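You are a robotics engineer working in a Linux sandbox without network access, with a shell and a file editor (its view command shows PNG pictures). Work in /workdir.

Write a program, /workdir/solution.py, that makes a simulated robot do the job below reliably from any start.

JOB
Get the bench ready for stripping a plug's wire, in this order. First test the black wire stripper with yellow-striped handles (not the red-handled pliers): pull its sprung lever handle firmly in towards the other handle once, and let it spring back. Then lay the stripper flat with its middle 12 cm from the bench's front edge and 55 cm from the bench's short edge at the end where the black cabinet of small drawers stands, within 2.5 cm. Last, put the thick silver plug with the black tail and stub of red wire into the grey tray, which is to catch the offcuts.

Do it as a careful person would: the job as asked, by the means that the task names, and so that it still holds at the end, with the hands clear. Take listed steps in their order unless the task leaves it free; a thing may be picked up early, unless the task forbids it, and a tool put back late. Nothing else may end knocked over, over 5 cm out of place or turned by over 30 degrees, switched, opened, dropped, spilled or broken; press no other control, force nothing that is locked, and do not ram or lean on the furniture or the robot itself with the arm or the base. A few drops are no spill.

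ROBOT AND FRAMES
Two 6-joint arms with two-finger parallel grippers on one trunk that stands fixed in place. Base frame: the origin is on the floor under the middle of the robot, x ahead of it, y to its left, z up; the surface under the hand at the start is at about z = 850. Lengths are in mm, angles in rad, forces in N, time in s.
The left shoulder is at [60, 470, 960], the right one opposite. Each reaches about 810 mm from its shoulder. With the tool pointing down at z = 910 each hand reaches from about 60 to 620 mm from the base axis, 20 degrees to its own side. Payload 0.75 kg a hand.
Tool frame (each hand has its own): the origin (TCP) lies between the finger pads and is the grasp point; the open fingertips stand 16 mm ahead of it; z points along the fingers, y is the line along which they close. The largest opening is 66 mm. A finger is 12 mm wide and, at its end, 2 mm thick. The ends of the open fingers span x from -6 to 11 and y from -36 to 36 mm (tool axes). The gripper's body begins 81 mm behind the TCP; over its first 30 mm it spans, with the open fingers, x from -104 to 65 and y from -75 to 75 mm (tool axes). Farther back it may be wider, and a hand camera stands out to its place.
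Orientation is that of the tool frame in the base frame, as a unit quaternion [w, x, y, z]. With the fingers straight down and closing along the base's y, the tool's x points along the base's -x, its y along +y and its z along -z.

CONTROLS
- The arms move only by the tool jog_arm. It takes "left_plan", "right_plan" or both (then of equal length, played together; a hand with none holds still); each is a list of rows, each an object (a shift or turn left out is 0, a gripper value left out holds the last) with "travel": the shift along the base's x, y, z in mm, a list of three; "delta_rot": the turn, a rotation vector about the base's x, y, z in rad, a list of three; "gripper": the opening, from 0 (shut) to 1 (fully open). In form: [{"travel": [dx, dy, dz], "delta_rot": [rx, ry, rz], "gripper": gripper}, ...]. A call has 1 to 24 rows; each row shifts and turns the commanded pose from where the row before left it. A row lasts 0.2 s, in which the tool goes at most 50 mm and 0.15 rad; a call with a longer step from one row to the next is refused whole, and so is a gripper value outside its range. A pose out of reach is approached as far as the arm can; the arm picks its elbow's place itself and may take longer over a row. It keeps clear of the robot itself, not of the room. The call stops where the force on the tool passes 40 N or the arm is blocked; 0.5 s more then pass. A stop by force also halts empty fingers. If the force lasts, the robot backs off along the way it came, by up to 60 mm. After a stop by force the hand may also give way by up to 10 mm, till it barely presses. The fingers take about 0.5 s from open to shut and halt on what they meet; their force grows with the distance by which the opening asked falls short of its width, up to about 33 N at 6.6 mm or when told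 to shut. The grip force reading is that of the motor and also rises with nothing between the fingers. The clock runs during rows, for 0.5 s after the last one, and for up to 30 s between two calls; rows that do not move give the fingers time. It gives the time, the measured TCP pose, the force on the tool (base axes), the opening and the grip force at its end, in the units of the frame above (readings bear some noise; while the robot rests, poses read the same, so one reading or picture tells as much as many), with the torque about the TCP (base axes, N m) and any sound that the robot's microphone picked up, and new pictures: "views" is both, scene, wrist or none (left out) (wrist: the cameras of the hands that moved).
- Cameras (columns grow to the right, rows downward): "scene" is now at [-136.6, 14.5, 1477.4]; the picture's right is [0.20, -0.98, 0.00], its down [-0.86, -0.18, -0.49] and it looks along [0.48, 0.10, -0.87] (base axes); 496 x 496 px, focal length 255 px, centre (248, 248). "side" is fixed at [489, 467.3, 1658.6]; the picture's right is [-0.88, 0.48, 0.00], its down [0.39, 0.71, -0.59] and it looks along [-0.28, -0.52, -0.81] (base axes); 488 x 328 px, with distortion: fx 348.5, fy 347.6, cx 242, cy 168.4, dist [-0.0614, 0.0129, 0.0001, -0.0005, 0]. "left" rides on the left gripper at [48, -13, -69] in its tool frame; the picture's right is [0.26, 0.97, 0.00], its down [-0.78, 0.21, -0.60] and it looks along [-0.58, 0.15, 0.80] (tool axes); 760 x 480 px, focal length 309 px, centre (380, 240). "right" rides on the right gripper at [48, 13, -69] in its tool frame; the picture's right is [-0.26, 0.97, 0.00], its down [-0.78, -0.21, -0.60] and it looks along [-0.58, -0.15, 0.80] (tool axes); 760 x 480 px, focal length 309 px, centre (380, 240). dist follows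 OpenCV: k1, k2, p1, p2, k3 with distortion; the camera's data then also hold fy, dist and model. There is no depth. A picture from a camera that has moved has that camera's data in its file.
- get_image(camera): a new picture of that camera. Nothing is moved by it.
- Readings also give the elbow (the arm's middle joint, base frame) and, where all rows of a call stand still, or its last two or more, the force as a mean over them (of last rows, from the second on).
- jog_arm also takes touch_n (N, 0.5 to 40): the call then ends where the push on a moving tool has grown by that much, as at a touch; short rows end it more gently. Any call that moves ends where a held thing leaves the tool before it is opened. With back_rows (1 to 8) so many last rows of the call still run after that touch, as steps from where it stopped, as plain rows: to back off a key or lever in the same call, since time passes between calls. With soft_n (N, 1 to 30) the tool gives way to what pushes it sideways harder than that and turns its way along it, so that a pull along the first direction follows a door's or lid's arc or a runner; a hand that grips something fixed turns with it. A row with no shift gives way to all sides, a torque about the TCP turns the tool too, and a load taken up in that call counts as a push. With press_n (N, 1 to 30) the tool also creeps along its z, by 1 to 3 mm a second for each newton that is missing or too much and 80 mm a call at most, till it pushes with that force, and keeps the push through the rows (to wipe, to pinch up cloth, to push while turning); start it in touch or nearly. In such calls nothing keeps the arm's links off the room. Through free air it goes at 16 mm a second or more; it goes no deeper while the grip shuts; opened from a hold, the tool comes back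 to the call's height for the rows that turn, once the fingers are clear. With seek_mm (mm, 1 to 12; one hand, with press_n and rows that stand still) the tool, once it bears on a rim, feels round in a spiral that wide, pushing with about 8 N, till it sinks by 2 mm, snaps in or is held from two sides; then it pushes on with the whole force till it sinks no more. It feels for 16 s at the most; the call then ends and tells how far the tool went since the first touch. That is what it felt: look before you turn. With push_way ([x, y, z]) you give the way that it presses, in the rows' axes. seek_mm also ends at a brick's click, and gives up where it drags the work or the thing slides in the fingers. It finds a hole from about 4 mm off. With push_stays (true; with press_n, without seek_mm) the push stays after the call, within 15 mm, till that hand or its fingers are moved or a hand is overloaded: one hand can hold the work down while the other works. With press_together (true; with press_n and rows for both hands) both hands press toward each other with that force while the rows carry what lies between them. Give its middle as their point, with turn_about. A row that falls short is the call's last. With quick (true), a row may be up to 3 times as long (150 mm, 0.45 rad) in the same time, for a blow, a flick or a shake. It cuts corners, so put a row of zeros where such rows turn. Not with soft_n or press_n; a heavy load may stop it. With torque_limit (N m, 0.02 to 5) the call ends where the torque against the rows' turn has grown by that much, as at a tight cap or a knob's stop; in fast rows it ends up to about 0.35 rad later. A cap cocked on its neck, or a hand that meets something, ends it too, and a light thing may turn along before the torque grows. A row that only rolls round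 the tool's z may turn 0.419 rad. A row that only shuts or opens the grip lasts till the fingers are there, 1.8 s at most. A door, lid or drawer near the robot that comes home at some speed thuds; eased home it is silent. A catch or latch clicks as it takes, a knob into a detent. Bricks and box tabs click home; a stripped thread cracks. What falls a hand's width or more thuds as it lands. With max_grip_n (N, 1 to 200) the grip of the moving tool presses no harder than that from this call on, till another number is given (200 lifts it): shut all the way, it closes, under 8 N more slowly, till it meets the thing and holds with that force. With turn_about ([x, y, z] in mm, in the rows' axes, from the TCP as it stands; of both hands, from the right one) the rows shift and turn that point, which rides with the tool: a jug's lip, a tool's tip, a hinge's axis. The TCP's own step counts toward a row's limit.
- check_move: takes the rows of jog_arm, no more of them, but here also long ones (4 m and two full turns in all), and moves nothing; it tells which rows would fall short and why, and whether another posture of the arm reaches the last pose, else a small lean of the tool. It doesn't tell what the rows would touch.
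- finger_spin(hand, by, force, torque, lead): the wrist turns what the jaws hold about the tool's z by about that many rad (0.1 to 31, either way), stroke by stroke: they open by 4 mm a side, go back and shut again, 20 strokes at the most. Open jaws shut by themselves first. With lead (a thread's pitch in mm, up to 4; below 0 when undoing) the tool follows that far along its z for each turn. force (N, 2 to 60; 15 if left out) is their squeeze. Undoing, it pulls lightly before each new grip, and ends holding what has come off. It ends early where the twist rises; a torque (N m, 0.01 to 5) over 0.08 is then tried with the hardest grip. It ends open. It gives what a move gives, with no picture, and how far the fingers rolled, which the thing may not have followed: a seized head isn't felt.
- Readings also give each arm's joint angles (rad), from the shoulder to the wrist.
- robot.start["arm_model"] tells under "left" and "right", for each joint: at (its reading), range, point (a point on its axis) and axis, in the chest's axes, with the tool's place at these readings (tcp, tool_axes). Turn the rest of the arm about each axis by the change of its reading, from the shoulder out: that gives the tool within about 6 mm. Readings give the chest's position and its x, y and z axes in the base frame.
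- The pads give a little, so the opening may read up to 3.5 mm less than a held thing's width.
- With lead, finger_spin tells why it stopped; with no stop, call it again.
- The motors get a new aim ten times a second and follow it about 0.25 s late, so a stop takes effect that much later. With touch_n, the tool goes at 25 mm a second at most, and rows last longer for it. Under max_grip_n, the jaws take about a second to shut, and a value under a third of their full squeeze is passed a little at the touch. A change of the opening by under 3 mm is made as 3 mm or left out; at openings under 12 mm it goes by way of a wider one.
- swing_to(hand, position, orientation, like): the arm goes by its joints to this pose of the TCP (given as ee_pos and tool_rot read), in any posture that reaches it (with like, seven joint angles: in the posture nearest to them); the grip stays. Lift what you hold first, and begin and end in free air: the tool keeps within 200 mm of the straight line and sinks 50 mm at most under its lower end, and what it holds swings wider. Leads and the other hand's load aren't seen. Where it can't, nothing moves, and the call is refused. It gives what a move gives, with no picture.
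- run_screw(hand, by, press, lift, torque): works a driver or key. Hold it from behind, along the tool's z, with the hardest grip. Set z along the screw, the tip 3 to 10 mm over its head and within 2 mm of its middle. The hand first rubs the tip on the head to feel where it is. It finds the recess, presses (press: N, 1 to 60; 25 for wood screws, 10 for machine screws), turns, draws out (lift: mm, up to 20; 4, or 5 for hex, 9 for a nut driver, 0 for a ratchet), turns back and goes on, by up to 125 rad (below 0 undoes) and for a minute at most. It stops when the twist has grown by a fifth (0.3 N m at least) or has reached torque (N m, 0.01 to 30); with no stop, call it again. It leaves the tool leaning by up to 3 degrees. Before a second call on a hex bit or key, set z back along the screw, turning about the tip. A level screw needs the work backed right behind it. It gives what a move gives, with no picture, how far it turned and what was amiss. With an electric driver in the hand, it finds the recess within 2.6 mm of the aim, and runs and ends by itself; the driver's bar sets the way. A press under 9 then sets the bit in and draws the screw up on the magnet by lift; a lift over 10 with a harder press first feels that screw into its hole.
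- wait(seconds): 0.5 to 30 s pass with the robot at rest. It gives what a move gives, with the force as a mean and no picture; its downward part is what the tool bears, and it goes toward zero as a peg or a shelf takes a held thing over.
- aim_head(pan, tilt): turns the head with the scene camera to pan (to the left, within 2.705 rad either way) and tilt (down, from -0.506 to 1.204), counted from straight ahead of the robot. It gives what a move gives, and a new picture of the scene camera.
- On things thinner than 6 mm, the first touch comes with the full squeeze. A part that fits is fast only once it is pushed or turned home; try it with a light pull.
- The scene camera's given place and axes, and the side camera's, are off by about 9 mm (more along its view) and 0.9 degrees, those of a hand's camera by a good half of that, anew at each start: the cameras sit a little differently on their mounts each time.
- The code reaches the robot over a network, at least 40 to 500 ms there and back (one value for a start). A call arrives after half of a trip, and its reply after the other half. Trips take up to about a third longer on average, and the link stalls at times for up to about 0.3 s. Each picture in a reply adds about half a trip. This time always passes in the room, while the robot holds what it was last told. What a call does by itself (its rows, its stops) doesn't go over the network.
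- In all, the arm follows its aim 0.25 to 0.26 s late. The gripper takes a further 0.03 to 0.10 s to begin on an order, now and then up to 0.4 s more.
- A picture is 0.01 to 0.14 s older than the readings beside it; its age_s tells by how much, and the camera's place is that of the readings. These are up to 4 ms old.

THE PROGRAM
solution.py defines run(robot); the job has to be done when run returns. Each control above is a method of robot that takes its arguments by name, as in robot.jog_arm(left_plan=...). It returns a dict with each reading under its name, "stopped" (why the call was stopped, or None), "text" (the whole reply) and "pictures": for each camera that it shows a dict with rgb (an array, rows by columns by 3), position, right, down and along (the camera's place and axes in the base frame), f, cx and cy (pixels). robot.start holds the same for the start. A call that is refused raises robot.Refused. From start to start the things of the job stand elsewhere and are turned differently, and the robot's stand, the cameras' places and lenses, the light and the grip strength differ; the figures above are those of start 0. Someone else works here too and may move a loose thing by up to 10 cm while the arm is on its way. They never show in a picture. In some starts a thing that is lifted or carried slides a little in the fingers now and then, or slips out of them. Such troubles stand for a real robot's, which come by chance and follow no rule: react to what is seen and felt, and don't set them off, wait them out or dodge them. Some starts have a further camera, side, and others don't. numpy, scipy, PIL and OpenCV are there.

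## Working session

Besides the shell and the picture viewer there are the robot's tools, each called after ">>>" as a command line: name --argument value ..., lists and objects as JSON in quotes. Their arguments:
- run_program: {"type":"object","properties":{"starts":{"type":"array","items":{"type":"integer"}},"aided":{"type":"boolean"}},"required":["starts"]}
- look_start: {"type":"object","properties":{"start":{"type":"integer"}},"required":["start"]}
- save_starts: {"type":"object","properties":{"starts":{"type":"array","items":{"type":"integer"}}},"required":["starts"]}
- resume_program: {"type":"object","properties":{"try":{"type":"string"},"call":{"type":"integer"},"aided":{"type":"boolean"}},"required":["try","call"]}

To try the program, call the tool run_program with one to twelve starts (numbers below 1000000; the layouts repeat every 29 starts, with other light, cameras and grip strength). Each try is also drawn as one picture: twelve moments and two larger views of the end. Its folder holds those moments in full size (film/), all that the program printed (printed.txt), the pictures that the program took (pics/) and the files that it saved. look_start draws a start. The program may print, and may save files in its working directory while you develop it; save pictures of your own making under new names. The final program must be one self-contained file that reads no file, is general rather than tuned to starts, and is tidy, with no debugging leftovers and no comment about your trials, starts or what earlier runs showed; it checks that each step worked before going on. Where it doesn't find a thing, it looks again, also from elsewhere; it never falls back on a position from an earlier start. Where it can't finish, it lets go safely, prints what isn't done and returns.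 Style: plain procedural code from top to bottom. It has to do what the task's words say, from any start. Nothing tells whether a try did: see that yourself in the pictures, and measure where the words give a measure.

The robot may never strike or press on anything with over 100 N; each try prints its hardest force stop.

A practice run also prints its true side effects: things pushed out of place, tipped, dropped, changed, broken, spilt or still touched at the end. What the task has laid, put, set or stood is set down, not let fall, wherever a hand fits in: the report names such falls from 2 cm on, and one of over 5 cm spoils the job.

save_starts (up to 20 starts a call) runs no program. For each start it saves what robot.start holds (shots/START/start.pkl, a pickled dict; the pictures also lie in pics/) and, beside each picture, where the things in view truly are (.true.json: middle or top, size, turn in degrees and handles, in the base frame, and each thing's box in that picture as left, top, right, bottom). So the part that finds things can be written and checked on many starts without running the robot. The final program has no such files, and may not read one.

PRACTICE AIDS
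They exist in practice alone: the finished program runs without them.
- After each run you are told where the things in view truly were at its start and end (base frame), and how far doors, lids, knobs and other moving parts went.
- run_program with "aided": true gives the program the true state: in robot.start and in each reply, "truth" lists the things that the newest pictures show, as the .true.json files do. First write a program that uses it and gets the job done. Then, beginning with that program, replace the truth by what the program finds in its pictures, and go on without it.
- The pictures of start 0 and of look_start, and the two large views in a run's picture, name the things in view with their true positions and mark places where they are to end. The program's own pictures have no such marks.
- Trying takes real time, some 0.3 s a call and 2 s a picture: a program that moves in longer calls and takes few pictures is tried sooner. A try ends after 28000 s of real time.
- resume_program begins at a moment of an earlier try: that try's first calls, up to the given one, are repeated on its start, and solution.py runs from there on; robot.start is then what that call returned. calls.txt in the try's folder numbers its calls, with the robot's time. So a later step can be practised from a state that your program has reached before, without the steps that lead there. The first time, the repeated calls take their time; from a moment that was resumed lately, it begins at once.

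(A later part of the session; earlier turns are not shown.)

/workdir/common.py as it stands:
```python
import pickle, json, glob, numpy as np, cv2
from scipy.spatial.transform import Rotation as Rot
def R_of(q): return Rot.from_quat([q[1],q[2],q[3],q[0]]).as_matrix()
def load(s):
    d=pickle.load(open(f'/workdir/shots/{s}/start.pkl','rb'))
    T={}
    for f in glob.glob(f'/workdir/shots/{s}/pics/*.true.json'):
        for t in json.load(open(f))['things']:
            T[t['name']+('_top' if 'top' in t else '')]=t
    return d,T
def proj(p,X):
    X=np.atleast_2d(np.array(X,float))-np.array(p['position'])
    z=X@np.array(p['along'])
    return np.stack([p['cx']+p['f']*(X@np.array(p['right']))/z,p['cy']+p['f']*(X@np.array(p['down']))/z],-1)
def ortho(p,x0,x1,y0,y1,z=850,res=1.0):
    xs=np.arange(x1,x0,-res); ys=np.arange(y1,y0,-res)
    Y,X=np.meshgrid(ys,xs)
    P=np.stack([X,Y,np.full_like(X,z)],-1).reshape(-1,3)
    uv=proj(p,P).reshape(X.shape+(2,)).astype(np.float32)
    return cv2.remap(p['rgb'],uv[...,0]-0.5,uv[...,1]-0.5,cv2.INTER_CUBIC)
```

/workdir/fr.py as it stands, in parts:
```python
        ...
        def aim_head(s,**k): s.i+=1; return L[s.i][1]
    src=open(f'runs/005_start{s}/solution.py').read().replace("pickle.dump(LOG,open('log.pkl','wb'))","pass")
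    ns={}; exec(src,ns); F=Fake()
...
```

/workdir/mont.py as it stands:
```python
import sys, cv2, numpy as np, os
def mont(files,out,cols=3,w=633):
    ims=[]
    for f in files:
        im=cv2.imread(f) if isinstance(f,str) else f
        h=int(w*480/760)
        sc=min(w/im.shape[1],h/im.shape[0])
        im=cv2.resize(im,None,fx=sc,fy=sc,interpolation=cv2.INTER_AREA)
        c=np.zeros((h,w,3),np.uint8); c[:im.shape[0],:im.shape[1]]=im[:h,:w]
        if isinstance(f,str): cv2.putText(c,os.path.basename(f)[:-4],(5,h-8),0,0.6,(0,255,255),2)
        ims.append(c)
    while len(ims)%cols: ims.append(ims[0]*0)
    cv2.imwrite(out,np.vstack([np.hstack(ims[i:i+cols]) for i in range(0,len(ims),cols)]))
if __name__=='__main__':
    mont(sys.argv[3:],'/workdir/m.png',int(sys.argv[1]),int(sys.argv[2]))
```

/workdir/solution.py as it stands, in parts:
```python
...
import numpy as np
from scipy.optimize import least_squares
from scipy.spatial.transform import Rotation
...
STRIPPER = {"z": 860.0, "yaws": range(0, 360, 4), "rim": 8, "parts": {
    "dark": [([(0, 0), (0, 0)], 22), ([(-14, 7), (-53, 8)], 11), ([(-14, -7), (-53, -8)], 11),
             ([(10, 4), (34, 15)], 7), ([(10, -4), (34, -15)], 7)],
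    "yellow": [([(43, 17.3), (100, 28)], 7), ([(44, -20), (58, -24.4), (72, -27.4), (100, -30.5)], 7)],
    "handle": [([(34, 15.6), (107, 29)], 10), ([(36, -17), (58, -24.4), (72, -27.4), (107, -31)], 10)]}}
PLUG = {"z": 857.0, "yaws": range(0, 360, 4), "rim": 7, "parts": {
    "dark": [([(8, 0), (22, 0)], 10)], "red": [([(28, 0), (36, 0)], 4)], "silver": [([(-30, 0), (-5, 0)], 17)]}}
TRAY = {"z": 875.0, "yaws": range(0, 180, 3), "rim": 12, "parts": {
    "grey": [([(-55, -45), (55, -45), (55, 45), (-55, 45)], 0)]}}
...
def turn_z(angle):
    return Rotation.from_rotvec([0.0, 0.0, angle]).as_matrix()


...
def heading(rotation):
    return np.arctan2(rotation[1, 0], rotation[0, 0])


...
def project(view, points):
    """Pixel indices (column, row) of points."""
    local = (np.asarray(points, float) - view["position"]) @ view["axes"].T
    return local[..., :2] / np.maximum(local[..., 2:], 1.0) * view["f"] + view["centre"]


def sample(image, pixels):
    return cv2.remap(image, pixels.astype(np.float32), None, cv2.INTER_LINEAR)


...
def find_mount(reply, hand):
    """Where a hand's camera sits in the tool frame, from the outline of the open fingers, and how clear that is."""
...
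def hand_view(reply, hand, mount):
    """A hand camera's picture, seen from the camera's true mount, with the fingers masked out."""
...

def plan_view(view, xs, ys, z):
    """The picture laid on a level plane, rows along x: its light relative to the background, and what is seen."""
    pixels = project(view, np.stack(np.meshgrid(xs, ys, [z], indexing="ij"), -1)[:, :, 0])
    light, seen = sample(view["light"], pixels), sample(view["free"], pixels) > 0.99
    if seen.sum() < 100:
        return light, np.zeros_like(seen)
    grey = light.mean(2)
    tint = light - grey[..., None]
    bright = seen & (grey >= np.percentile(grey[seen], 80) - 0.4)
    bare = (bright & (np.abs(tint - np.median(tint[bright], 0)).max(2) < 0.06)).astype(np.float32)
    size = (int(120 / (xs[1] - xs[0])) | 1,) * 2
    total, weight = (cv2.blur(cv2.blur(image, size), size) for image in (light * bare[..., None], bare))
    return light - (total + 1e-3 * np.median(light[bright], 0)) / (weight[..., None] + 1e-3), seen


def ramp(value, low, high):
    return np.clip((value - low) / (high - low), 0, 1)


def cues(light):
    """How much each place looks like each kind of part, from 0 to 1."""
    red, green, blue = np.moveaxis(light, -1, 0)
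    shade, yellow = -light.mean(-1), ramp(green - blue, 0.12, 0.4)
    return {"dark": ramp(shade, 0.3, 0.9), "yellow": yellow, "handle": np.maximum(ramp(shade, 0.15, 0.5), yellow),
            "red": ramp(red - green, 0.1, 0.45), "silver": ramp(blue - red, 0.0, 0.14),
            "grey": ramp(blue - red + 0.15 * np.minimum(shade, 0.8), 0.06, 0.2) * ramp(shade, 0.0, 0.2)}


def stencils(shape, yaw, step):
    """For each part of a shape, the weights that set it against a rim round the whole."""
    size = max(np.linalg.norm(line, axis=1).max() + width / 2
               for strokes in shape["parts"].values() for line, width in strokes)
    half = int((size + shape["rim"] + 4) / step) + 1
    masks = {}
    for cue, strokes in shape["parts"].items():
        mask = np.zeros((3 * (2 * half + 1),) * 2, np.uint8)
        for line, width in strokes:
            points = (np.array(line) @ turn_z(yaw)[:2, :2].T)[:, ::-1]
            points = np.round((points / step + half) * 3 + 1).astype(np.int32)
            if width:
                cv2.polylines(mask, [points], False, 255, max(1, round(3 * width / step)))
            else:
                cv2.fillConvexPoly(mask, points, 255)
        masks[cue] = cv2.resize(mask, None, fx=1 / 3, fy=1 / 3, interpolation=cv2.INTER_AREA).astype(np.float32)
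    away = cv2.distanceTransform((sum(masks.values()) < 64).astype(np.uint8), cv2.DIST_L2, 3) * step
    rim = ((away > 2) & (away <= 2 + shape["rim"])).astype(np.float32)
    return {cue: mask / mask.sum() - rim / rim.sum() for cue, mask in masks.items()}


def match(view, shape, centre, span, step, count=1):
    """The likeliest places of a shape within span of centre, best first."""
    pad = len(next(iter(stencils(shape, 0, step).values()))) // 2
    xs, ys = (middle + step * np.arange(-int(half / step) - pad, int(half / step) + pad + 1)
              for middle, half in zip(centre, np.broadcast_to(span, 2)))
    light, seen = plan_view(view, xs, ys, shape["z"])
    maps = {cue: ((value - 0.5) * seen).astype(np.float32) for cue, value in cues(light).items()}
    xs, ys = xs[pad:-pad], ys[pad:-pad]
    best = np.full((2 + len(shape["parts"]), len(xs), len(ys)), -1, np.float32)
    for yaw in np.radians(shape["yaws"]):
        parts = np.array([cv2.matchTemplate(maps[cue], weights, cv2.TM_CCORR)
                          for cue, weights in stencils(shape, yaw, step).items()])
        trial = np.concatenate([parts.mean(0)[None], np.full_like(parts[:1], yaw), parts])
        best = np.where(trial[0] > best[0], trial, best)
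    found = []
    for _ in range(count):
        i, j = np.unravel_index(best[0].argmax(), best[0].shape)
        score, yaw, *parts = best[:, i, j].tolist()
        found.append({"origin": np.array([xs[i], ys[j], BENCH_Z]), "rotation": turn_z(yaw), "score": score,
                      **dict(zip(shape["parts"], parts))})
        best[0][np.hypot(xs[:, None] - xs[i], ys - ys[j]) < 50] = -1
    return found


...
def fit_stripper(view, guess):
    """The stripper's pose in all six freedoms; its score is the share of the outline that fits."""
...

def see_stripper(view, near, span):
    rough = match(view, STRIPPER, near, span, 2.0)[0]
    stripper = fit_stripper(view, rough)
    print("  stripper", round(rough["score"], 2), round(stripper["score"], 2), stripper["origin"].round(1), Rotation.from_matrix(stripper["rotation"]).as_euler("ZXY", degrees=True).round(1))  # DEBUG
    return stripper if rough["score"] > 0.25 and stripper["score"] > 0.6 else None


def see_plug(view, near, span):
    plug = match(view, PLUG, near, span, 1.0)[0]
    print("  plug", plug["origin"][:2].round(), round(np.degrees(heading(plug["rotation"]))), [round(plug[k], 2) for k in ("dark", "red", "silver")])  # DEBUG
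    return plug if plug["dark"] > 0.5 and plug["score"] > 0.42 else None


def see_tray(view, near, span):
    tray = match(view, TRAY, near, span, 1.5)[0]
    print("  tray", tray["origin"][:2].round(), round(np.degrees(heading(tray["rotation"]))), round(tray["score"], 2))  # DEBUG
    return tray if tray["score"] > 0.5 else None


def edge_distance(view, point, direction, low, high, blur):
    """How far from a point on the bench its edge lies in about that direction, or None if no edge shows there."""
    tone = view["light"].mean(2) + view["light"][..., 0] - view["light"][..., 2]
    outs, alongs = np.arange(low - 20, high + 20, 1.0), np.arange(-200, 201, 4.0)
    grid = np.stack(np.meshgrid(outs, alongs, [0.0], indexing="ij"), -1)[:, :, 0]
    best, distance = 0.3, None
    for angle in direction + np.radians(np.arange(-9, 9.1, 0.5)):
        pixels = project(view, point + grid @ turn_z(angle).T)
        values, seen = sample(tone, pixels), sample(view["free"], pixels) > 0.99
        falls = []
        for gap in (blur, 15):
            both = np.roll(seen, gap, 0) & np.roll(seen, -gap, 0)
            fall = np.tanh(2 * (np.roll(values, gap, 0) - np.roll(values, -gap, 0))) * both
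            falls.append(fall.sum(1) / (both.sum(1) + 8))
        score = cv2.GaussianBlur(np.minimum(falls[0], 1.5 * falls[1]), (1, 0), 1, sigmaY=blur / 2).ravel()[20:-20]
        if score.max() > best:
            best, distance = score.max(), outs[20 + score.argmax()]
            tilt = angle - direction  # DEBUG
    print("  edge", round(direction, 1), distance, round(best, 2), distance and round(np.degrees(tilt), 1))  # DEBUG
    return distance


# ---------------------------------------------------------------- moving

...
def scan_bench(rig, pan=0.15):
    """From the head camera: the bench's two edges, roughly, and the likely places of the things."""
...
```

```bash
cd /workdir; head -62 runs/006_start3/printed.txt; python3 mont.py 5 380 $(ls runs/006_start3/pics/*.png | grep -v "^.*000_")
```

```text
l t2 [ 314.8  444.1 1071.9] [-0. -0.  0.] err [ 4.9 -2.4  1.9] w404 F12 Fz4 o65.9 g0  
r t5 [ 312.7 -445.3 1077.4] [-0.  1.  0.] err [2.8 1.2 7.4] w407 F12 Fz4 o65.9 g0  
  edge 3.1 288.0 0.76 0.0
  edge 1.6 638.0 0.66 1.0
212.0 638.0 [(array([319.5, -55. ]), 0.46), (array([349.5, 297.5]), 0.39), (array([327. , 247.5]), 0.38)]
l t11 [ 339.6  336.8 1027.2] [-99.  -1.  -1.] err [-7.3  4.1  1.2] w412 F13 Fz-4 o65.9 g0  
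  stripper 0.66 0.94 [327.5 288.  849.4] [78.9  0.1 -0.6]
l t13 [342.1 341.3 957. ] [-101.    1.   -1.] err [ 1.1 -4.2  5.9] w365 F6 Fz6 o65.9 g0  
  stripper 0.64 1.0 [329.8 288.  849.4] [79.   0.8 -0.5]
l t16 [343.4 346.  901.8] [-101.    0.    0.] err [0.2 0.5 0.8] w340 F7 Fz7 o65.9 g0  
l t17 [343.4 346.1 899.4] [-101.   -0.    0.] err [ 0.2  0.6 -1.6] w340 F6 Fz6 o65.9 g0  
  stripper 0.21 0.22 [362.1 308.2 853.4] [-173.7    1.3    0.2]
l t19 [ 343.4  345.8 1013.4] [-101.   -2.    0.] err [  0.2   0.3 -12.6] w405 F8 Fz-8 o65.9 g0  
  stripper 0.53 0.72 [234.7 269.1 851.6] [29.   0.2  1.6]
l t23 [ 292.1  296.9 1029.9] [-150.    1.   -1.] err [4.7 1.1 4. ] w395 F9 Fz1 o65.9 g0  
  stripper 0.69 0.97 [235.3 273.4 850.2] [28.8 -0.   0.8]
l t26 [286.7 298.8 960.6] [-152.    1.    0.] err [-1.4 -1.  10.3] w345 F7 Fz6 o65.9 g0  
  stripper 0.68 1.0 [237.9 272.4 849.8] [28.9  0.8  0.8]
l t28 [289.9 298.3 901.4] [-151.    0.   -0.] err [-0.7 -0.7  1.4] w320 F7 Fz6 o65.9 g0  
l t29 [290.1 299.5 898.8] [-151.   -0.   -0.] err [-0.5  0.5 -1.2] w319 F7 Fz7 o65.9 g0  
  stripper 0.63 0.89 [240.1 272.  850.2] [28.9  1.4  1.1]
l t31 [291.2 299.4 886.7] [-151.   -1.   -1.] err [-2.1  1.  -1.8] w319 F5 Fz2 o65.9 g0  
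l t32 [291.9 299.7 885.9] [-151.   -2.   -1.] err [-1.4  1.3 -2.6] w320 F12 Fz-2 o65.9 g0  
l t33 [294.2 298.6 888.6] [-151.   -2.   -1.] err [0.9 0.2 0.1] w324 F12 Fz-1 o65.9 g0  
l t34 [296.7 296.4 870.3] [-151.   -1.   -1.] err [ 3.4 -2.   3.8] w318 F7 Fz7 o65.9 g0  
l t35 [293.6 298.5 866.4] [-151.   -1.   -1.] err [ 0.3  0.1 -0.1] w314 F9 Fz8 o65.9 g0  
landed True
  stripper 0.53 0.78 [241.3 271.6 850.2] [28.   1.8  1.2]
l t39 [293.1 299.9 866. ] [-151.   -1.   -1.] err  w313 F10 Fz10 o47.4 g22  ['heardclick, thud']
l t42 [293.2 299.7 866.1] [-151.   -1.   -1.] err  w313 F2 Fz-2 o65.9 g0  
  stripper 0.53 0.78 [240.6 272.1 850.4] [29.6  1.9  1.2]
l t44 [289.4 301.4 888.3] [-151.   -3.   -2.] err [ -3.8   1.7 -11.7] w323 F9 Fz-9 o65.9 g0  
l t45 [292.5 300.2 899.3] [-151.   -2.   -1.] err [-0.7  0.5 -0.7] w327 F10 Fz-10 o65.9 g0  
l t46 [293.9 298.9 950.9] [-151.   -2.   -1.] err [ 1.4 -1.3  0.9] w353 F9 Fz-9 o65.9 g0  
l t51 [ 268.8  452.9 1156.4] [-18.   2.   2.] err [ 3.6 -3.6  6.4] w450 F12 Fz-10 o8.9 g0  
  stripper 0.75 1.0 [227.5 266.2 851.8] [30.  -0.   2.5]
  edge 1.6 382.9549918594045 0.81 -0.5
l t55 [ 260.6  303.8 1071. ] [-89.  -0.  -1.] err [-0.9  1.8  5.6] w405 F9 Fz8 o65.9 g0  
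  stripper 0.73 1.0 [234.1 275.4 851. ] [30.   0.5  2.4]
  edge 3.1 49.0 0.6 -0.5
shift [  71.         -167.04500814    0.        ]
l t59 [ 286.   301.5 1024.3] [-150.   -0.   -0.] err [-0.2 -1.5 -0.1] w387 F7 Fz7 o65.9 g0  
  stripper 0.67 1.0 [234.7 274.2 850.3] [30.5  0.3  0.8]
l t61 [287.2 303.4 953.2] [-150.   -0.   -0.] err [0.6 1.2 2.8] w342 F7 Fz7 o65.9 g0  
  stripper 0.65 0.97 [237.4 273.5 849.8] [30.6  1.1  0.8]
l t64 [291.1 301.  900.8] [-149.   -0.    0.] err [ 1.8 -0.6  1. ] w319 F7 Fz7 o65.9 g0  
l t65 [289.1 301.  897.5] [-149.    0.    0.] err [-0.2 -0.6 -2.3] w316 F8 Fz5 o65.9 g0  
  stripper 0.6 0.89 [239.3 273.  849.8] [30.5  1.6  1. ]
l t67 [288.3 300.7 897.1] [-149.   -0.   -0.] err  w316 F6 Fz5 o27.8 g0  
l t68 [266.5 310.7 885.4] [-139.   -3.   -1.] err [-0.8  1.9 -3.6] w298 F13 Fz-1 o27.8 g0  
l t69 [267.2 309.3 888.8] [-138.   -2.   -0.] err [-0.1  0.5 -0.2] w298 F13 Fz-2 o27.8 g0  
l t70 [268.2 307.3 873.6] [-139.   -1.   -1.] err [ 0.9 -1.5  6.6] w290 F8 Fz8 o27.8 g0  
l t71 [266.5 308.6 866.2] [-139.   -1.   -1.] err [-0.8 -0.2 -0.8] w288 F8 Fz8 o27.8 g0  
l t72 [266.4 308.8 866.1] [-139.   -1.   -1.] err [-0.9 -0.  -0.9] w288 F9 Fz3 o27.4 g0  
landed True
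l t75 [264.3 311.3 866. ] [-138.   -2.   -1.] err  w288 F13 Fz9 o11.8 g22  
l t76 [262.9 312.2 876.7] [-139.   -4.   -1.] err [ -1.4   0.9 -11.3] w294 F11 Fz-11 o11.8 g22  
l t76 [265.  310.6 889.1] [-139.   -2.   -1.] err [ 0.7 -0.7  1.1] w298 F12 Fz-11 o11.8 g22  
l t80 [336.6 145.7 894. ] [-138.   -1.   -1.] err [1.3 1.4 4.5] w452 F16 Fz-2 o11.8 g22  
l t82 [337.5 142.2 870.6] [-138.   -2.   -1.] err [ 2.2 -2.1  4.6] w450 F6 Fz4 o11.8 g22  
l t83 [335.5 142.6 866.3] [-138.   -2.   -1.] err [ 0.2 -1.7  0.3] w449 F4 Fz4 o11.8 g21  
l t84 [335.3 142.9 866. ] [-138.   -2.   -1.] err [ 0.  -1.4  0. ] w449 F14 Fz9 o11.8 g22  
```

View /workdir/m.png

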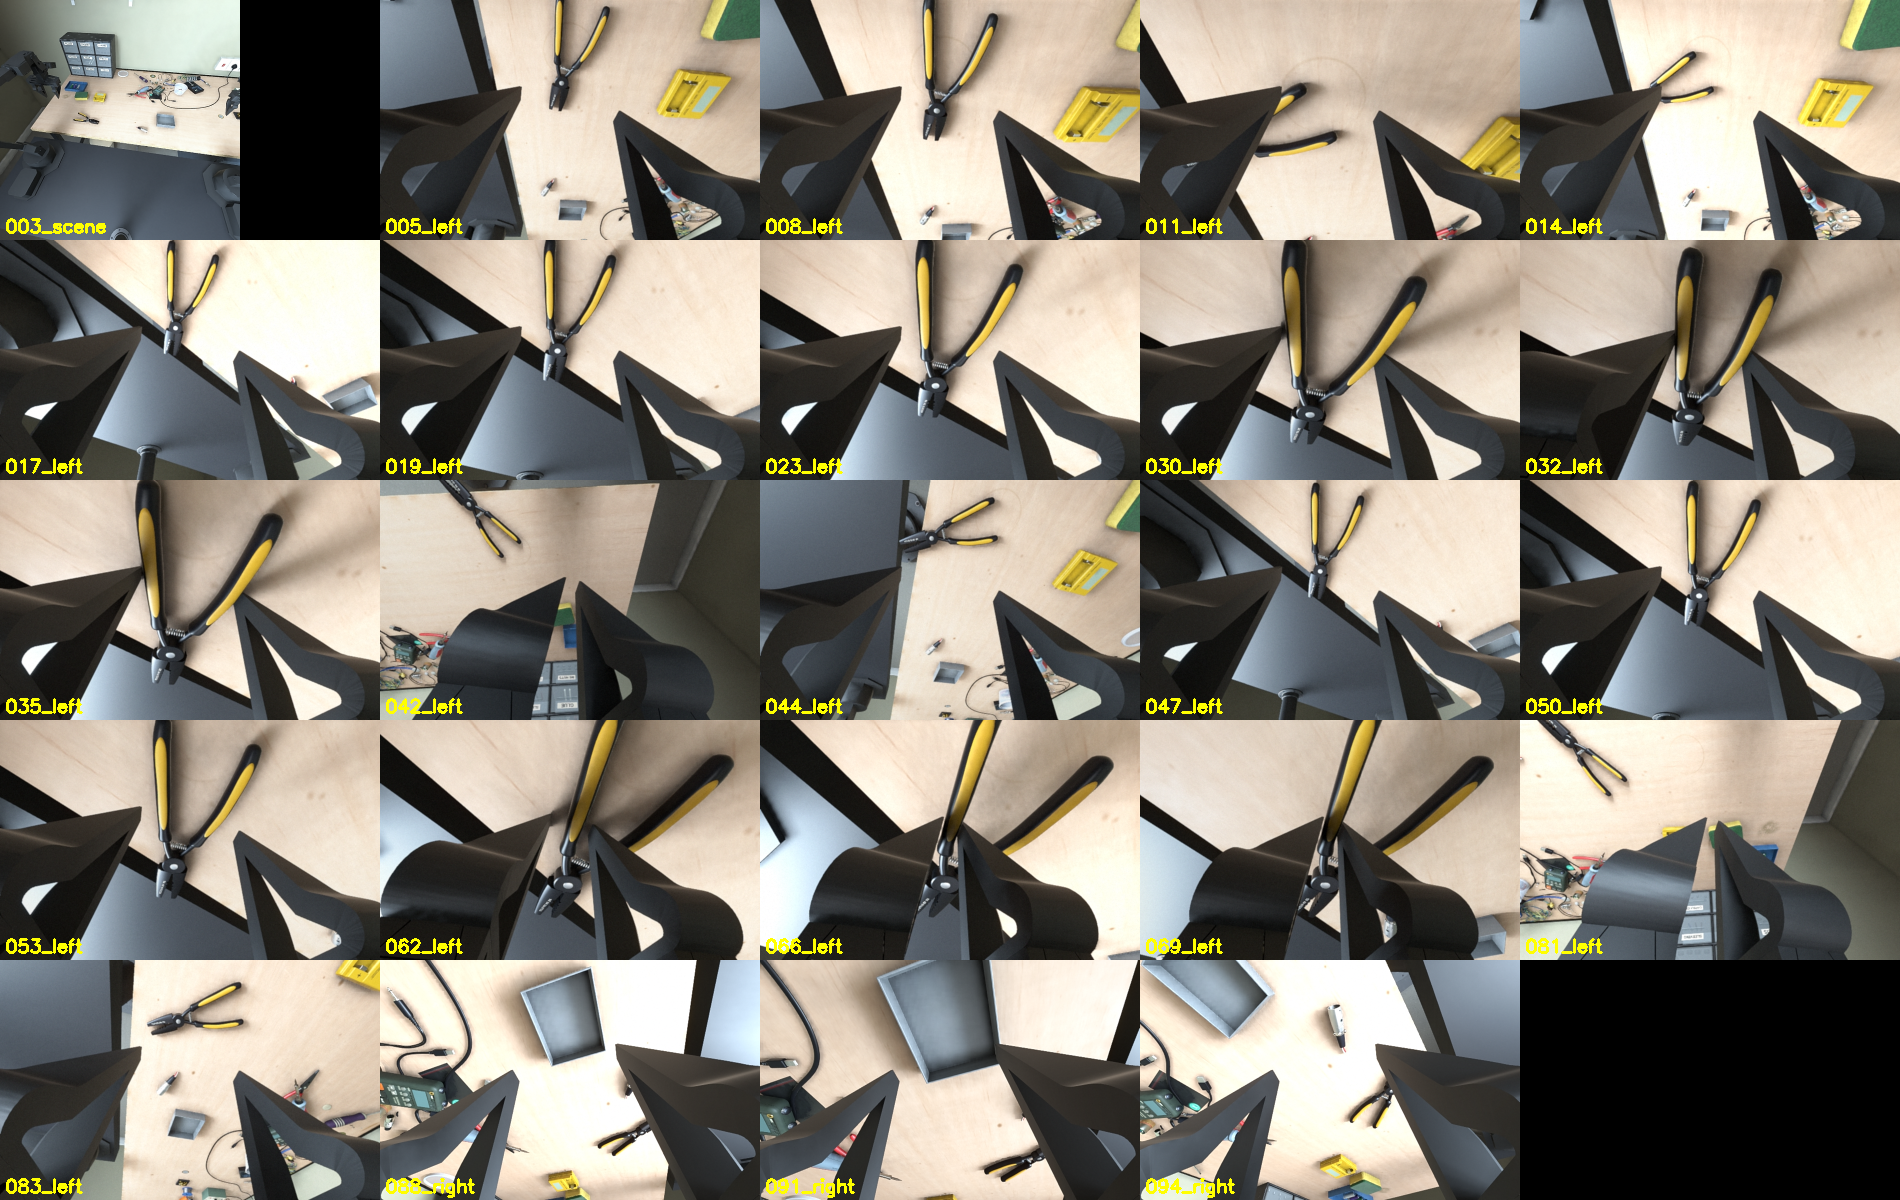

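```bash
cd /workdir; cat > t5.py <<'E'
import pickle,sys
from solution import *
L=pickle.load(open('runs/006_start3/log.pkl','rb')); h,m,r=L[-1]
v=hand_view(r,h,m)
for f in match(v,PLUG,(319,-55),130,1.0,4): print(f['origin'],np.degrees(heading(f['rotation'])),[round(f[k],2) for k in ('score','dark','red','silver')])
xs=np.arange(250,390,.5); ys=np.arange(-120,20,.5); l,seen=plan_view(v,xs,ys,857); c=cues(l)
px=project(v,np.stack(np.meshgrid(xs,ys,[857],indexing='ij'),-1)[:,:,0]); im=sample(r['pictures'][h]['rgb'],px)
o=np.hstack([im]+[np.dstack([c[k]*255]*3) for k in ('dark','red','silver')]).astype(np.uint8)
cv2.imwrite('o.png',cv2.resize(o[...,::-1],None,fx=1.6,fy=1.6))
E
python3 t5.py
```

```text
[217. -50. 850.] -84.00000597997865 [0.43, 0.37, 0.37, 0.54]
[ 395. -140.  850.] -179.99999499104368 [0.41, 0.78, -0.0, 0.45]
[320. -36. 850.] 72.00000200358254 [0.41, 0.77, 0.29, 0.17]
[189.  53. 850.] 39.99999883637168 [0.33, 0.35, 0.39, 0.23]
```

View /workdir/o.png

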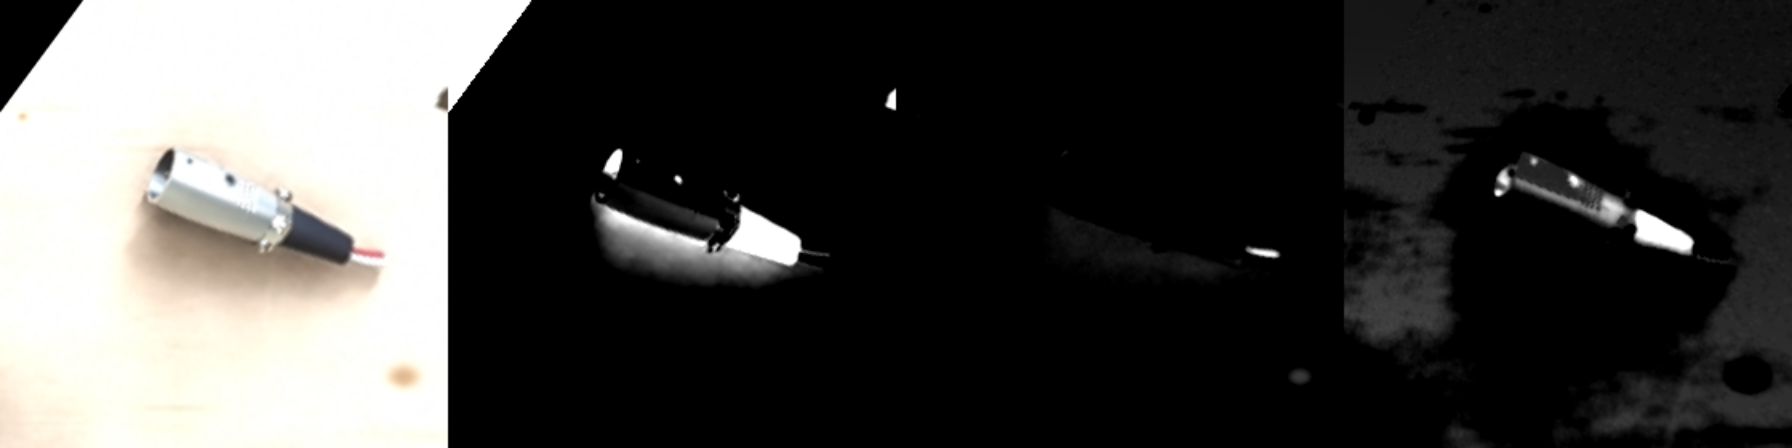

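```bash
cd /workdir; python3 - <<'E'
s=open('solution.py').read()
i=s.index("def plan_view"); j=s.index("def stencils")
s=s[:i]+'''def ramp(value, low, high):
    return np.clip((value - low) / (high - low), 0, 1)


def local_mean(image, mask, size):
    """The mean of the masked pixels round each pixel."""
    total, weight = (cv2.blur(cv2.blur(part.astype(np.float32), (size, size)), (size, size))
                     for part in (image * mask, mask))
    return (total + 1e-3 * image[mask].mean()) / (weight + 1e-3)


def cue_maps(view, xs, ys, z):
    """The picture laid on a level plane, rows along x: how much each place looks like each kind of part.

    Light and tint count relative to the surface round about. The maps run from -0.5 to 0.5, with 0 for unseen.
    """
    pixels = project(view, np.stack(np.meshgrid(xs, ys, [z], indexing="ij"), -1)[:, :, 0])
    light, seen = sample(view["light"], pixels), sample(view["free"], pixels) > 0.99
    if seen.sum() < 100:
        return None
    size = int(120 / (xs[1] - xs[0])) | 1
    grey, redness, yellowness = light.mean(2), light[..., 0] - light[..., 1], light[..., 1] - light[..., 2]
    bright = seen & (grey >= np.percentile(grey[seen], 80) - 0.4)
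    exposed = light.max(2) < np.log(262)
    bare = bright & exposed if (bright & exposed).sum() > 100 else bright
    unlike = np.maximum(*(np.abs(tint - np.median(tint[bare])) for tint in (redness, yellowness)))
    bare = bare & (unlike <= max(0.06, np.median(unlike[bare])))
    shade = local_mean(grey, bright, size) - grey
    redness, yellowness = (tint - local_mean(tint, bare, size) for tint in (redness, yellowness))
    coolness = -(redness + yellowness) * exposed
    dark, yellow = ramp(shade, 0.3, 0.9), ramp(yellowness, 0.1, 0.35)
    cues = {"dark": dark, "yellow": yellow, "handle": np.maximum(ramp(shade, 0.15, 0.5), yellow),
            "black": dark * ramp(coolness, -0.04, 0.06), "red": ramp(redness, 0.1, 0.35),
            "silver": ramp(coolness, 0.02, 0.12) * ramp(shade, 1.4, 0.9),
            "grey": ramp(coolness + 0.1 * np.minimum(shade, 0.8), 0.07, 0.2) * ramp(shade, 0.0, 0.2)}
    return {cue: ((value - 0.5) * seen).astype(np.float32) for cue, value in cues.items()}


'''+s[j:]
s=s.replace('''    light, seen = plan_view(view, xs, ys, shape["z"])
    maps = {cue: ((value - 0.5) * seen).astype(np.float32) for cue, value in cues(light).items()}
''','''    maps = cue_maps(view, xs, ys, shape["z"])
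    if maps is None:
        return []
''')
s=s.replace('''"dark": [([(8, 0), (22, 0)], 10)], "red": [([(28, 0), (36, 0)], 4)], "silver": [([(-30, 0), (-5, 0)], 17)]}}''','''"black": [([(8, 0), (22, 0)], 10)], "red": [([(28, 0), (36, 0)], 4)], "silver": [([(-30, 0), (-5, 0)], 16)]}}''')
i=s.index("def see_stripper"); j=s.index("def edge_distance")
s=s[:i]+'''def see_stripper(view, near, span):
    for rough in match(view, STRIPPER, near, span, 2.0):
        stripper = fit_stripper(view, rough)
        print("  stripper", round(rough["score"], 2), round(stripper["score"], 2), stripper["origin"].round(1), Rotation.from_matrix(stripper["rotation"]).as_euler("ZXY", degrees=True).round(1))  # DEBUG
        if rough["score"] > 0.25 and stripper["score"] > 0.55:
            return stripper
    return None


def see_plug(view, near, span):
    for plug in match(view, PLUG, near, span, 1.0, 3):
        print("  plug", plug["origin"][:2].round(), round(np.degrees(heading(plug["rotation"]))), [round(plug[k], 2) for k in ("black", "red", "silver")])  # DEBUG
        if plug["black"] > 0.5 and plug["red"] > 0.08 and plug["silver"] > 0.15 and plug["score"] > 0.42:
            return plug
    return None


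def see_tray(view, near, span):
    for tray in match(view, TRAY, near, span, 1.5):
        print("  tray", tray["origin"][:2].round(), round(np.degrees(heading(tray["rotation"]))), round(tray["score"], 2))  # DEBUG
        if tray["score"] > 0.5:
            return tray
    return None


'''+s[j:]
# innermost clear edge
i=s.index("    best, distance = 0.3, None"); j=s.index("# ---------------------------------------------------------------- moving")
s=s[:i]+'''    scores = np.zeros(len(outs) - 40)
    for angle in direction + np.radians(np.arange(-9, 9.1, 0.5)):
        pixels = project(view, point + grid @ turn_z(angle).T)
        values, seen = sample(tone, pixels), sample(view["free"], pixels) > 0.99
        falls = []
        for gap in (blur, 15):
            both = np.roll(seen, gap, 0) & np.roll(seen, -gap, 0)
            fall = np.tanh(2 * (np.roll(values, gap, 0) - np.roll(values, -gap, 0))) * both
            falls.append(fall.sum(1) / (both.sum(1) + 8))
        scores = np.maximum(scores, gaussian_filter1d(np.minimum(falls[0], 1.5 * falls[1]), blur / 2)[20:-20])
    if scores.max() < 0.3:
        return None
    first = np.argmax(scores > 0.7 * scores.max())
    print("  edge", round(direction, 1), round(outs[20 + first + scores[first:first + 3 * blur].argmax()], 1), scores[first:first + 3 * blur].max().round(2), round(outs[20 + scores.argmax()], 1), scores.max().round(2))  # DEBUG
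    return outs[20 + first + scores[first:first + 3 * blur].argmax()]


'''+s[j:]
s=s.replace("from scipy.optimize","from scipy.ndimage import gaussian_filter1d\nfrom scipy.optimize")
open('solution.py','w').write(s)
E
cat > t5.py <<'E'
import pickle,sys
from solution import *
from common import load
def show(v,c,sh=PLUG,span=130,step=1.0): print([(np.linalg.norm(f['origin'][:2]-c[:2]).round(),[round(f[k],2) for k in sh['parts']]) for f in match(v,sh,c,span,step,3)])
L=pickle.load(open('runs/006_start3/log.pkl','rb')); h,m,r=L[-1]
show(hand_view(r,h,m),np.array([316,-49]))
for s in range(40):
    d,T=load(s); m,_=find_mount(d,'right'); v=hand_view(d,'right',m); c=np.array(T['xlr plug']['centre']); u=turn_z(np.radians(T['xlr plug']['yaw']))[:,0]
    if sample(v['free'],project(v,[c-45*u,c,c+45*u])[None]).min()>.9: print(s,end=' '); show(v,c)
for s in (0,3,8,12):
    L=pickle.load(open(f'runs/005_start{s}/log.pkl','rb')); d,T=load(s); b=T['workbench front strip_top']['top']; print(s,b[0]-140,b[1]+900)
    for t,r in L[-3:-1]:
        class Rb:
            def aim_head(self,**k): return r
        o=scan_bench({'robot':Rb()}); print(o['front'],o['end'],[(f["origin"][:2], round(f["score"], 2)) for f in o["plug"][:2]],[round(f['score'],2) for f in o['tray']+o['stripper']])
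E
python3 t5.py | sed 's/np.float64//g'
```

```text
[((14.0), [0.8, 0.34, 0.51]), ((142.0), [0.68, 0.37, 0.47]), ((120.0), [0.82, 0.0, 0.43])]
0 [((8.0), [0.75, 0.73, 0.5]), ((116.0), [0.88, -0.0, 0.28]), ((109.0), [0.72, -0.0, 0.38])]
1 [((14.0), [0.79, 0.71, 0.53]), ((71.0), [0.69, 0.0, 0.34]), ((133.0), [0.41, 0.32, 0.29])]
3 [((12.0), [0.85, 0.6, 0.01]), ((124.0), [0.28, 0.28, 0.28]), ((142.0), [0.29, 0.31, 0.13])]
5 [((14.0), [0.82, -0.0, 0.92]), ((148.0), [0.19, 0.82, 0.51]), ((127.0), [0.61, 0.0, 0.68])]
6 [((4.0), [0.85, 0.5, 0.72]), ((131.0), [0.27, 0.39, 0.54]), ((114.0), [0.28, 0.28, 0.27])]
7 [((8.0), [0.38, 0.38, 0.59]), ((144.0), [0.63, 0.0, 0.67]), ((123.0), [0.86, 0.0, 0.18])]
9 [((21.0), [0.69, 0.52, 0.8]), ((70.0), [0.29, 0.29, 0.25]), ((97.0), [0.21, 0.21, 0.21])]
11 [((9.0), [0.78, 0.65, 0.93]), ((103.0), [0.8, -0.0, 0.48]), ((135.0), [0.69, -0.03, 0.57])]
12 [((8.0), [0.97, 0.73, 0.8]), ((159.0), [0.57, 0.09, 0.6]), ((135.0), [0.82, 0.08, 0.23])]
13 [((14.0), [0.83, 0.6, 0.88]), ((132.0), [0.0, 0.91, 0.01]), ((50.0), [0.29, 0.29, 0.26])]
14 [((4.0), [0.7, 0.69, 0.0]), ((125.0), [0.29, 0.29, 0.26]), ((133.0), [0.27, 0.29, 0.14])]
16 [((18.0), [0.91, 0.35, 0.75]), ((76.0), [0.5, 0.31, 0.38]), ((93.0), [0.23, 0.33, 0.47])]
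17 [((15.0), [0.94, 0.36, 0.73]), ((127.0), [0.84, -0.0, 0.26]), ((141.0), [0.38, 0.38, 0.35])]
18 [((21.0), [0.86, 0.08, 0.92]), ((111.0), [0.25, 0.33, 0.41]), ((130.0), [0.24, 0.27, 0.35])]
19 [((15.0), [0.78, 0.5, 0.8]), ((121.0), [0.53, 0.37, 0.27]), ((76.0), [0.28, 0.28, 0.27])]
20 [((10.0), [0.88, 0.58, 0.78]), ((101.0), [0.57, 0.38, 0.06]), ((123.0), [0.08, 0.26, 0.54])]
22 [((17.0), [0.87, 0.68, 0.86]), ((111.0), [0.65, 0.43, 0.15]), ((129.0), [0.28, 0.28, 0.26])]
23 [((173.0), [0.34, 0.82, 0.38]), ((30.0), [0.56, 0.15, 0.8]), ((121.0), [0.68, 0.02, 0.49])]
24 [((16.0), [0.8, 0.57, 0.6]), ((129.0), [0.2, 0.82, 0.45]), ((141.0), [-0.0, 0.91, 0.01])]
25 [((21.0), [0.94, 0.33, 0.8]), ((114.0), [0.22, 0.27, 0.55]), ((85.0), [0.24, 0.33, 0.37])]
26 [((9.0), [0.93, 0.75, 0.76]), ((148.0), [0.85, 0.0, 0.27]), ((127.0), [0.13, 0.28, 0.6])]
27 [((7.0), [0.9, 0.58, 0.75]), ((113.0), [0.16, 0.38, 0.45]), ((120.0), [0.58, -0.0, 0.3])]
28 [((8.0), [0.77, 0.66, 0.88]), ((109.0), [0.48, 0.37, 0.27]), ((107.0), [0.15, 0.28, 0.55])]
29 [((9.0), [0.72, 0.79, 0.46]), ((115.0), [0.85, 0.14, 0.26]), ((151.0), [0.49, 0.4, 0.27])]
30 [((15.0), [0.8, 0.67, 0.52]), ((99.0), [0.26, 0.38, 0.44]), ((132.0), [0.24, 0.27, 0.47])]
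32 [((9.0), [0.92, 0.5, 0.52]), ((123.0), [0.68, 0.0, 0.3]), ((174.0), [0.22, 0.28, 0.35])]
33 [((17.0), [0.59, 0.72, 0.0]), ((161.0), [0.32, 0.26, 0.29]), ((166.0), [0.29, 0.29, 0.27])]
34 [((15.0), [0.83, 0.0, 0.92]), ((144.0), [0.15, 0.82, 0.56]), ((165.0), [0.61, 0.38, 0.32])]
36 [((6.0), [0.54, 0.21, 0.89]), ((150.0), [0.61, 0.02, 0.72]), ((127.0), [0.86, 0.01, 0.23])]
38 [((25.0), [0.78, 0.11, 0.87]), ((67.0), [0.28, 0.28, 0.26]), ((137.0), [0.21, 0.21, 0.2])]
0 220.0 600.0
  edge 3.1 291.0 0.61 328.0 0.72
  edge 1.6 596.0 0.48 596.0 0.48
209.0 596.0 [(array([304., 200.]), 0.4), (array([ 484. , -157.5]), 0.4)] [0.78, 0.61, 0.62, 0.36]
  edge 3.1 295.0 0.55 333.0 0.74
  edge 1.6 601.0 0.42 601.0 0.42
205.0 601.0 [(array([300. , 202.5]), 0.38), (array([ 480., -155.]), 0.36)] [0.72, 0.64, 0.59, 0.36]
3 220.0 650.0
  edge 3.1 287.0 0.77 287.0 0.77
  edge 1.6 642.0 0.82 642.0 0.82
213.0 642.0 [(array([320.5, -55. ]), 0.42), (array([338. , 282.5]), 0.35)] [0.8, 0.6, 0.74, 0.34]
  edge 3.1 289.0 0.75 289.0 0.75
  edge 1.6 635.0 0.82 635.0 0.82
211.0 635.0 [(array([336. , 277.5]), 0.39), (array([318.5, -57.5]), 0.38)] [0.77, 0.6, 0.76, 0.34]
8 270.0 600.0
  edge 3.1 246.0 0.81 246.0 0.81
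  edge 1.6 590.0 0.58 590.0 0.58
254.0 590.0 [(array([524.,  -5.]), 0.55), (array([404., 230.]), 0.37)] [0.76, 0.59, 0.71, 0.35]
  edge 3.1 243.0 0.8 243.0 0.8
  edge 1.6 593.0 0.6 593.0 0.6
257.0 593.0 [(array([529.5,  -7.5]), 0.53), (array([407. , 227.5]), 0.36)] [0.78, 0.6, 0.66, 0.34]
12 270.0 550.0
  edge 3.1 240.0 0.75 240.0 0.75
  edge 1.6 565.0 0.44 565.0 0.44
260.0 565.0 [(array([ 535. , -127.5]), 0.56), (array([467.5, 180. ]), 0.35)] [0.72, 0.58, 0.69, 0.35]
  edge 3.1 235.0 0.75 235.0 0.75
  edge 1.6 565.0 0.57 565.0 0.57
265.0 565.0 [(array([ 547.5, -130. ]), 0.47), (array([472.5, 180. ]), 0.36)] [0.78, 0.58, 0.7, 0.35]
```

```bash
cd /workdir; python3 - <<'E'
s=open('solution.py').read()
s=s.replace('''    return {cue: ((value - 0.5) * seen).astype(np.float32) for cue, value in cues.items()}''','''    return {cue: np.where(seen, value, 0.5 * (cue == "grey")).astype(np.float32) for cue, value in cues.items()}''')
s=s.replace("Light and tint count relative to the surface round about. The maps run from -0.5 to 0.5, with 0 for unseen.","The maps run from 0 to 1. Light and tint count relative to the surface round about.")
open('solution.py','w').write(s)
E
cat > t6.py <<'E'
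import pickle,sys
from solution import *
from common import load
rows=[]
for s in (3,14,33,5,7,23,36):
    d,T=load(s); m,_=find_mount(d,'right'); v=hand_view(d,'right',m); c=np.array(T['xlr plug']['centre'])
    xs=np.arange(-190,190,1.)+c[0]; ys=np.arange(-190,190,1.)+c[1]; M=cue_maps(v,xs,ys,857)
    px=project(v,np.stack(np.meshgrid(xs,ys,[857],indexing='ij'),-1)[:,:,0]); im=sample(d['pictures']['right']['rgb'],px)
    rows.append(np.vstack([a[125:255,125:255] for a in [im]+[np.dstack([M[k]*255]*3) for k in ('black','red','silver')]]).astype(np.uint8))
cv2.imwrite('o.png',cv2.resize(np.hstack(rows)[...,::-1],None,fx=2,fy=2,interpolation=cv2.INTER_CUBIC))
E
python3 t6.py
```

```text
(no output)
```

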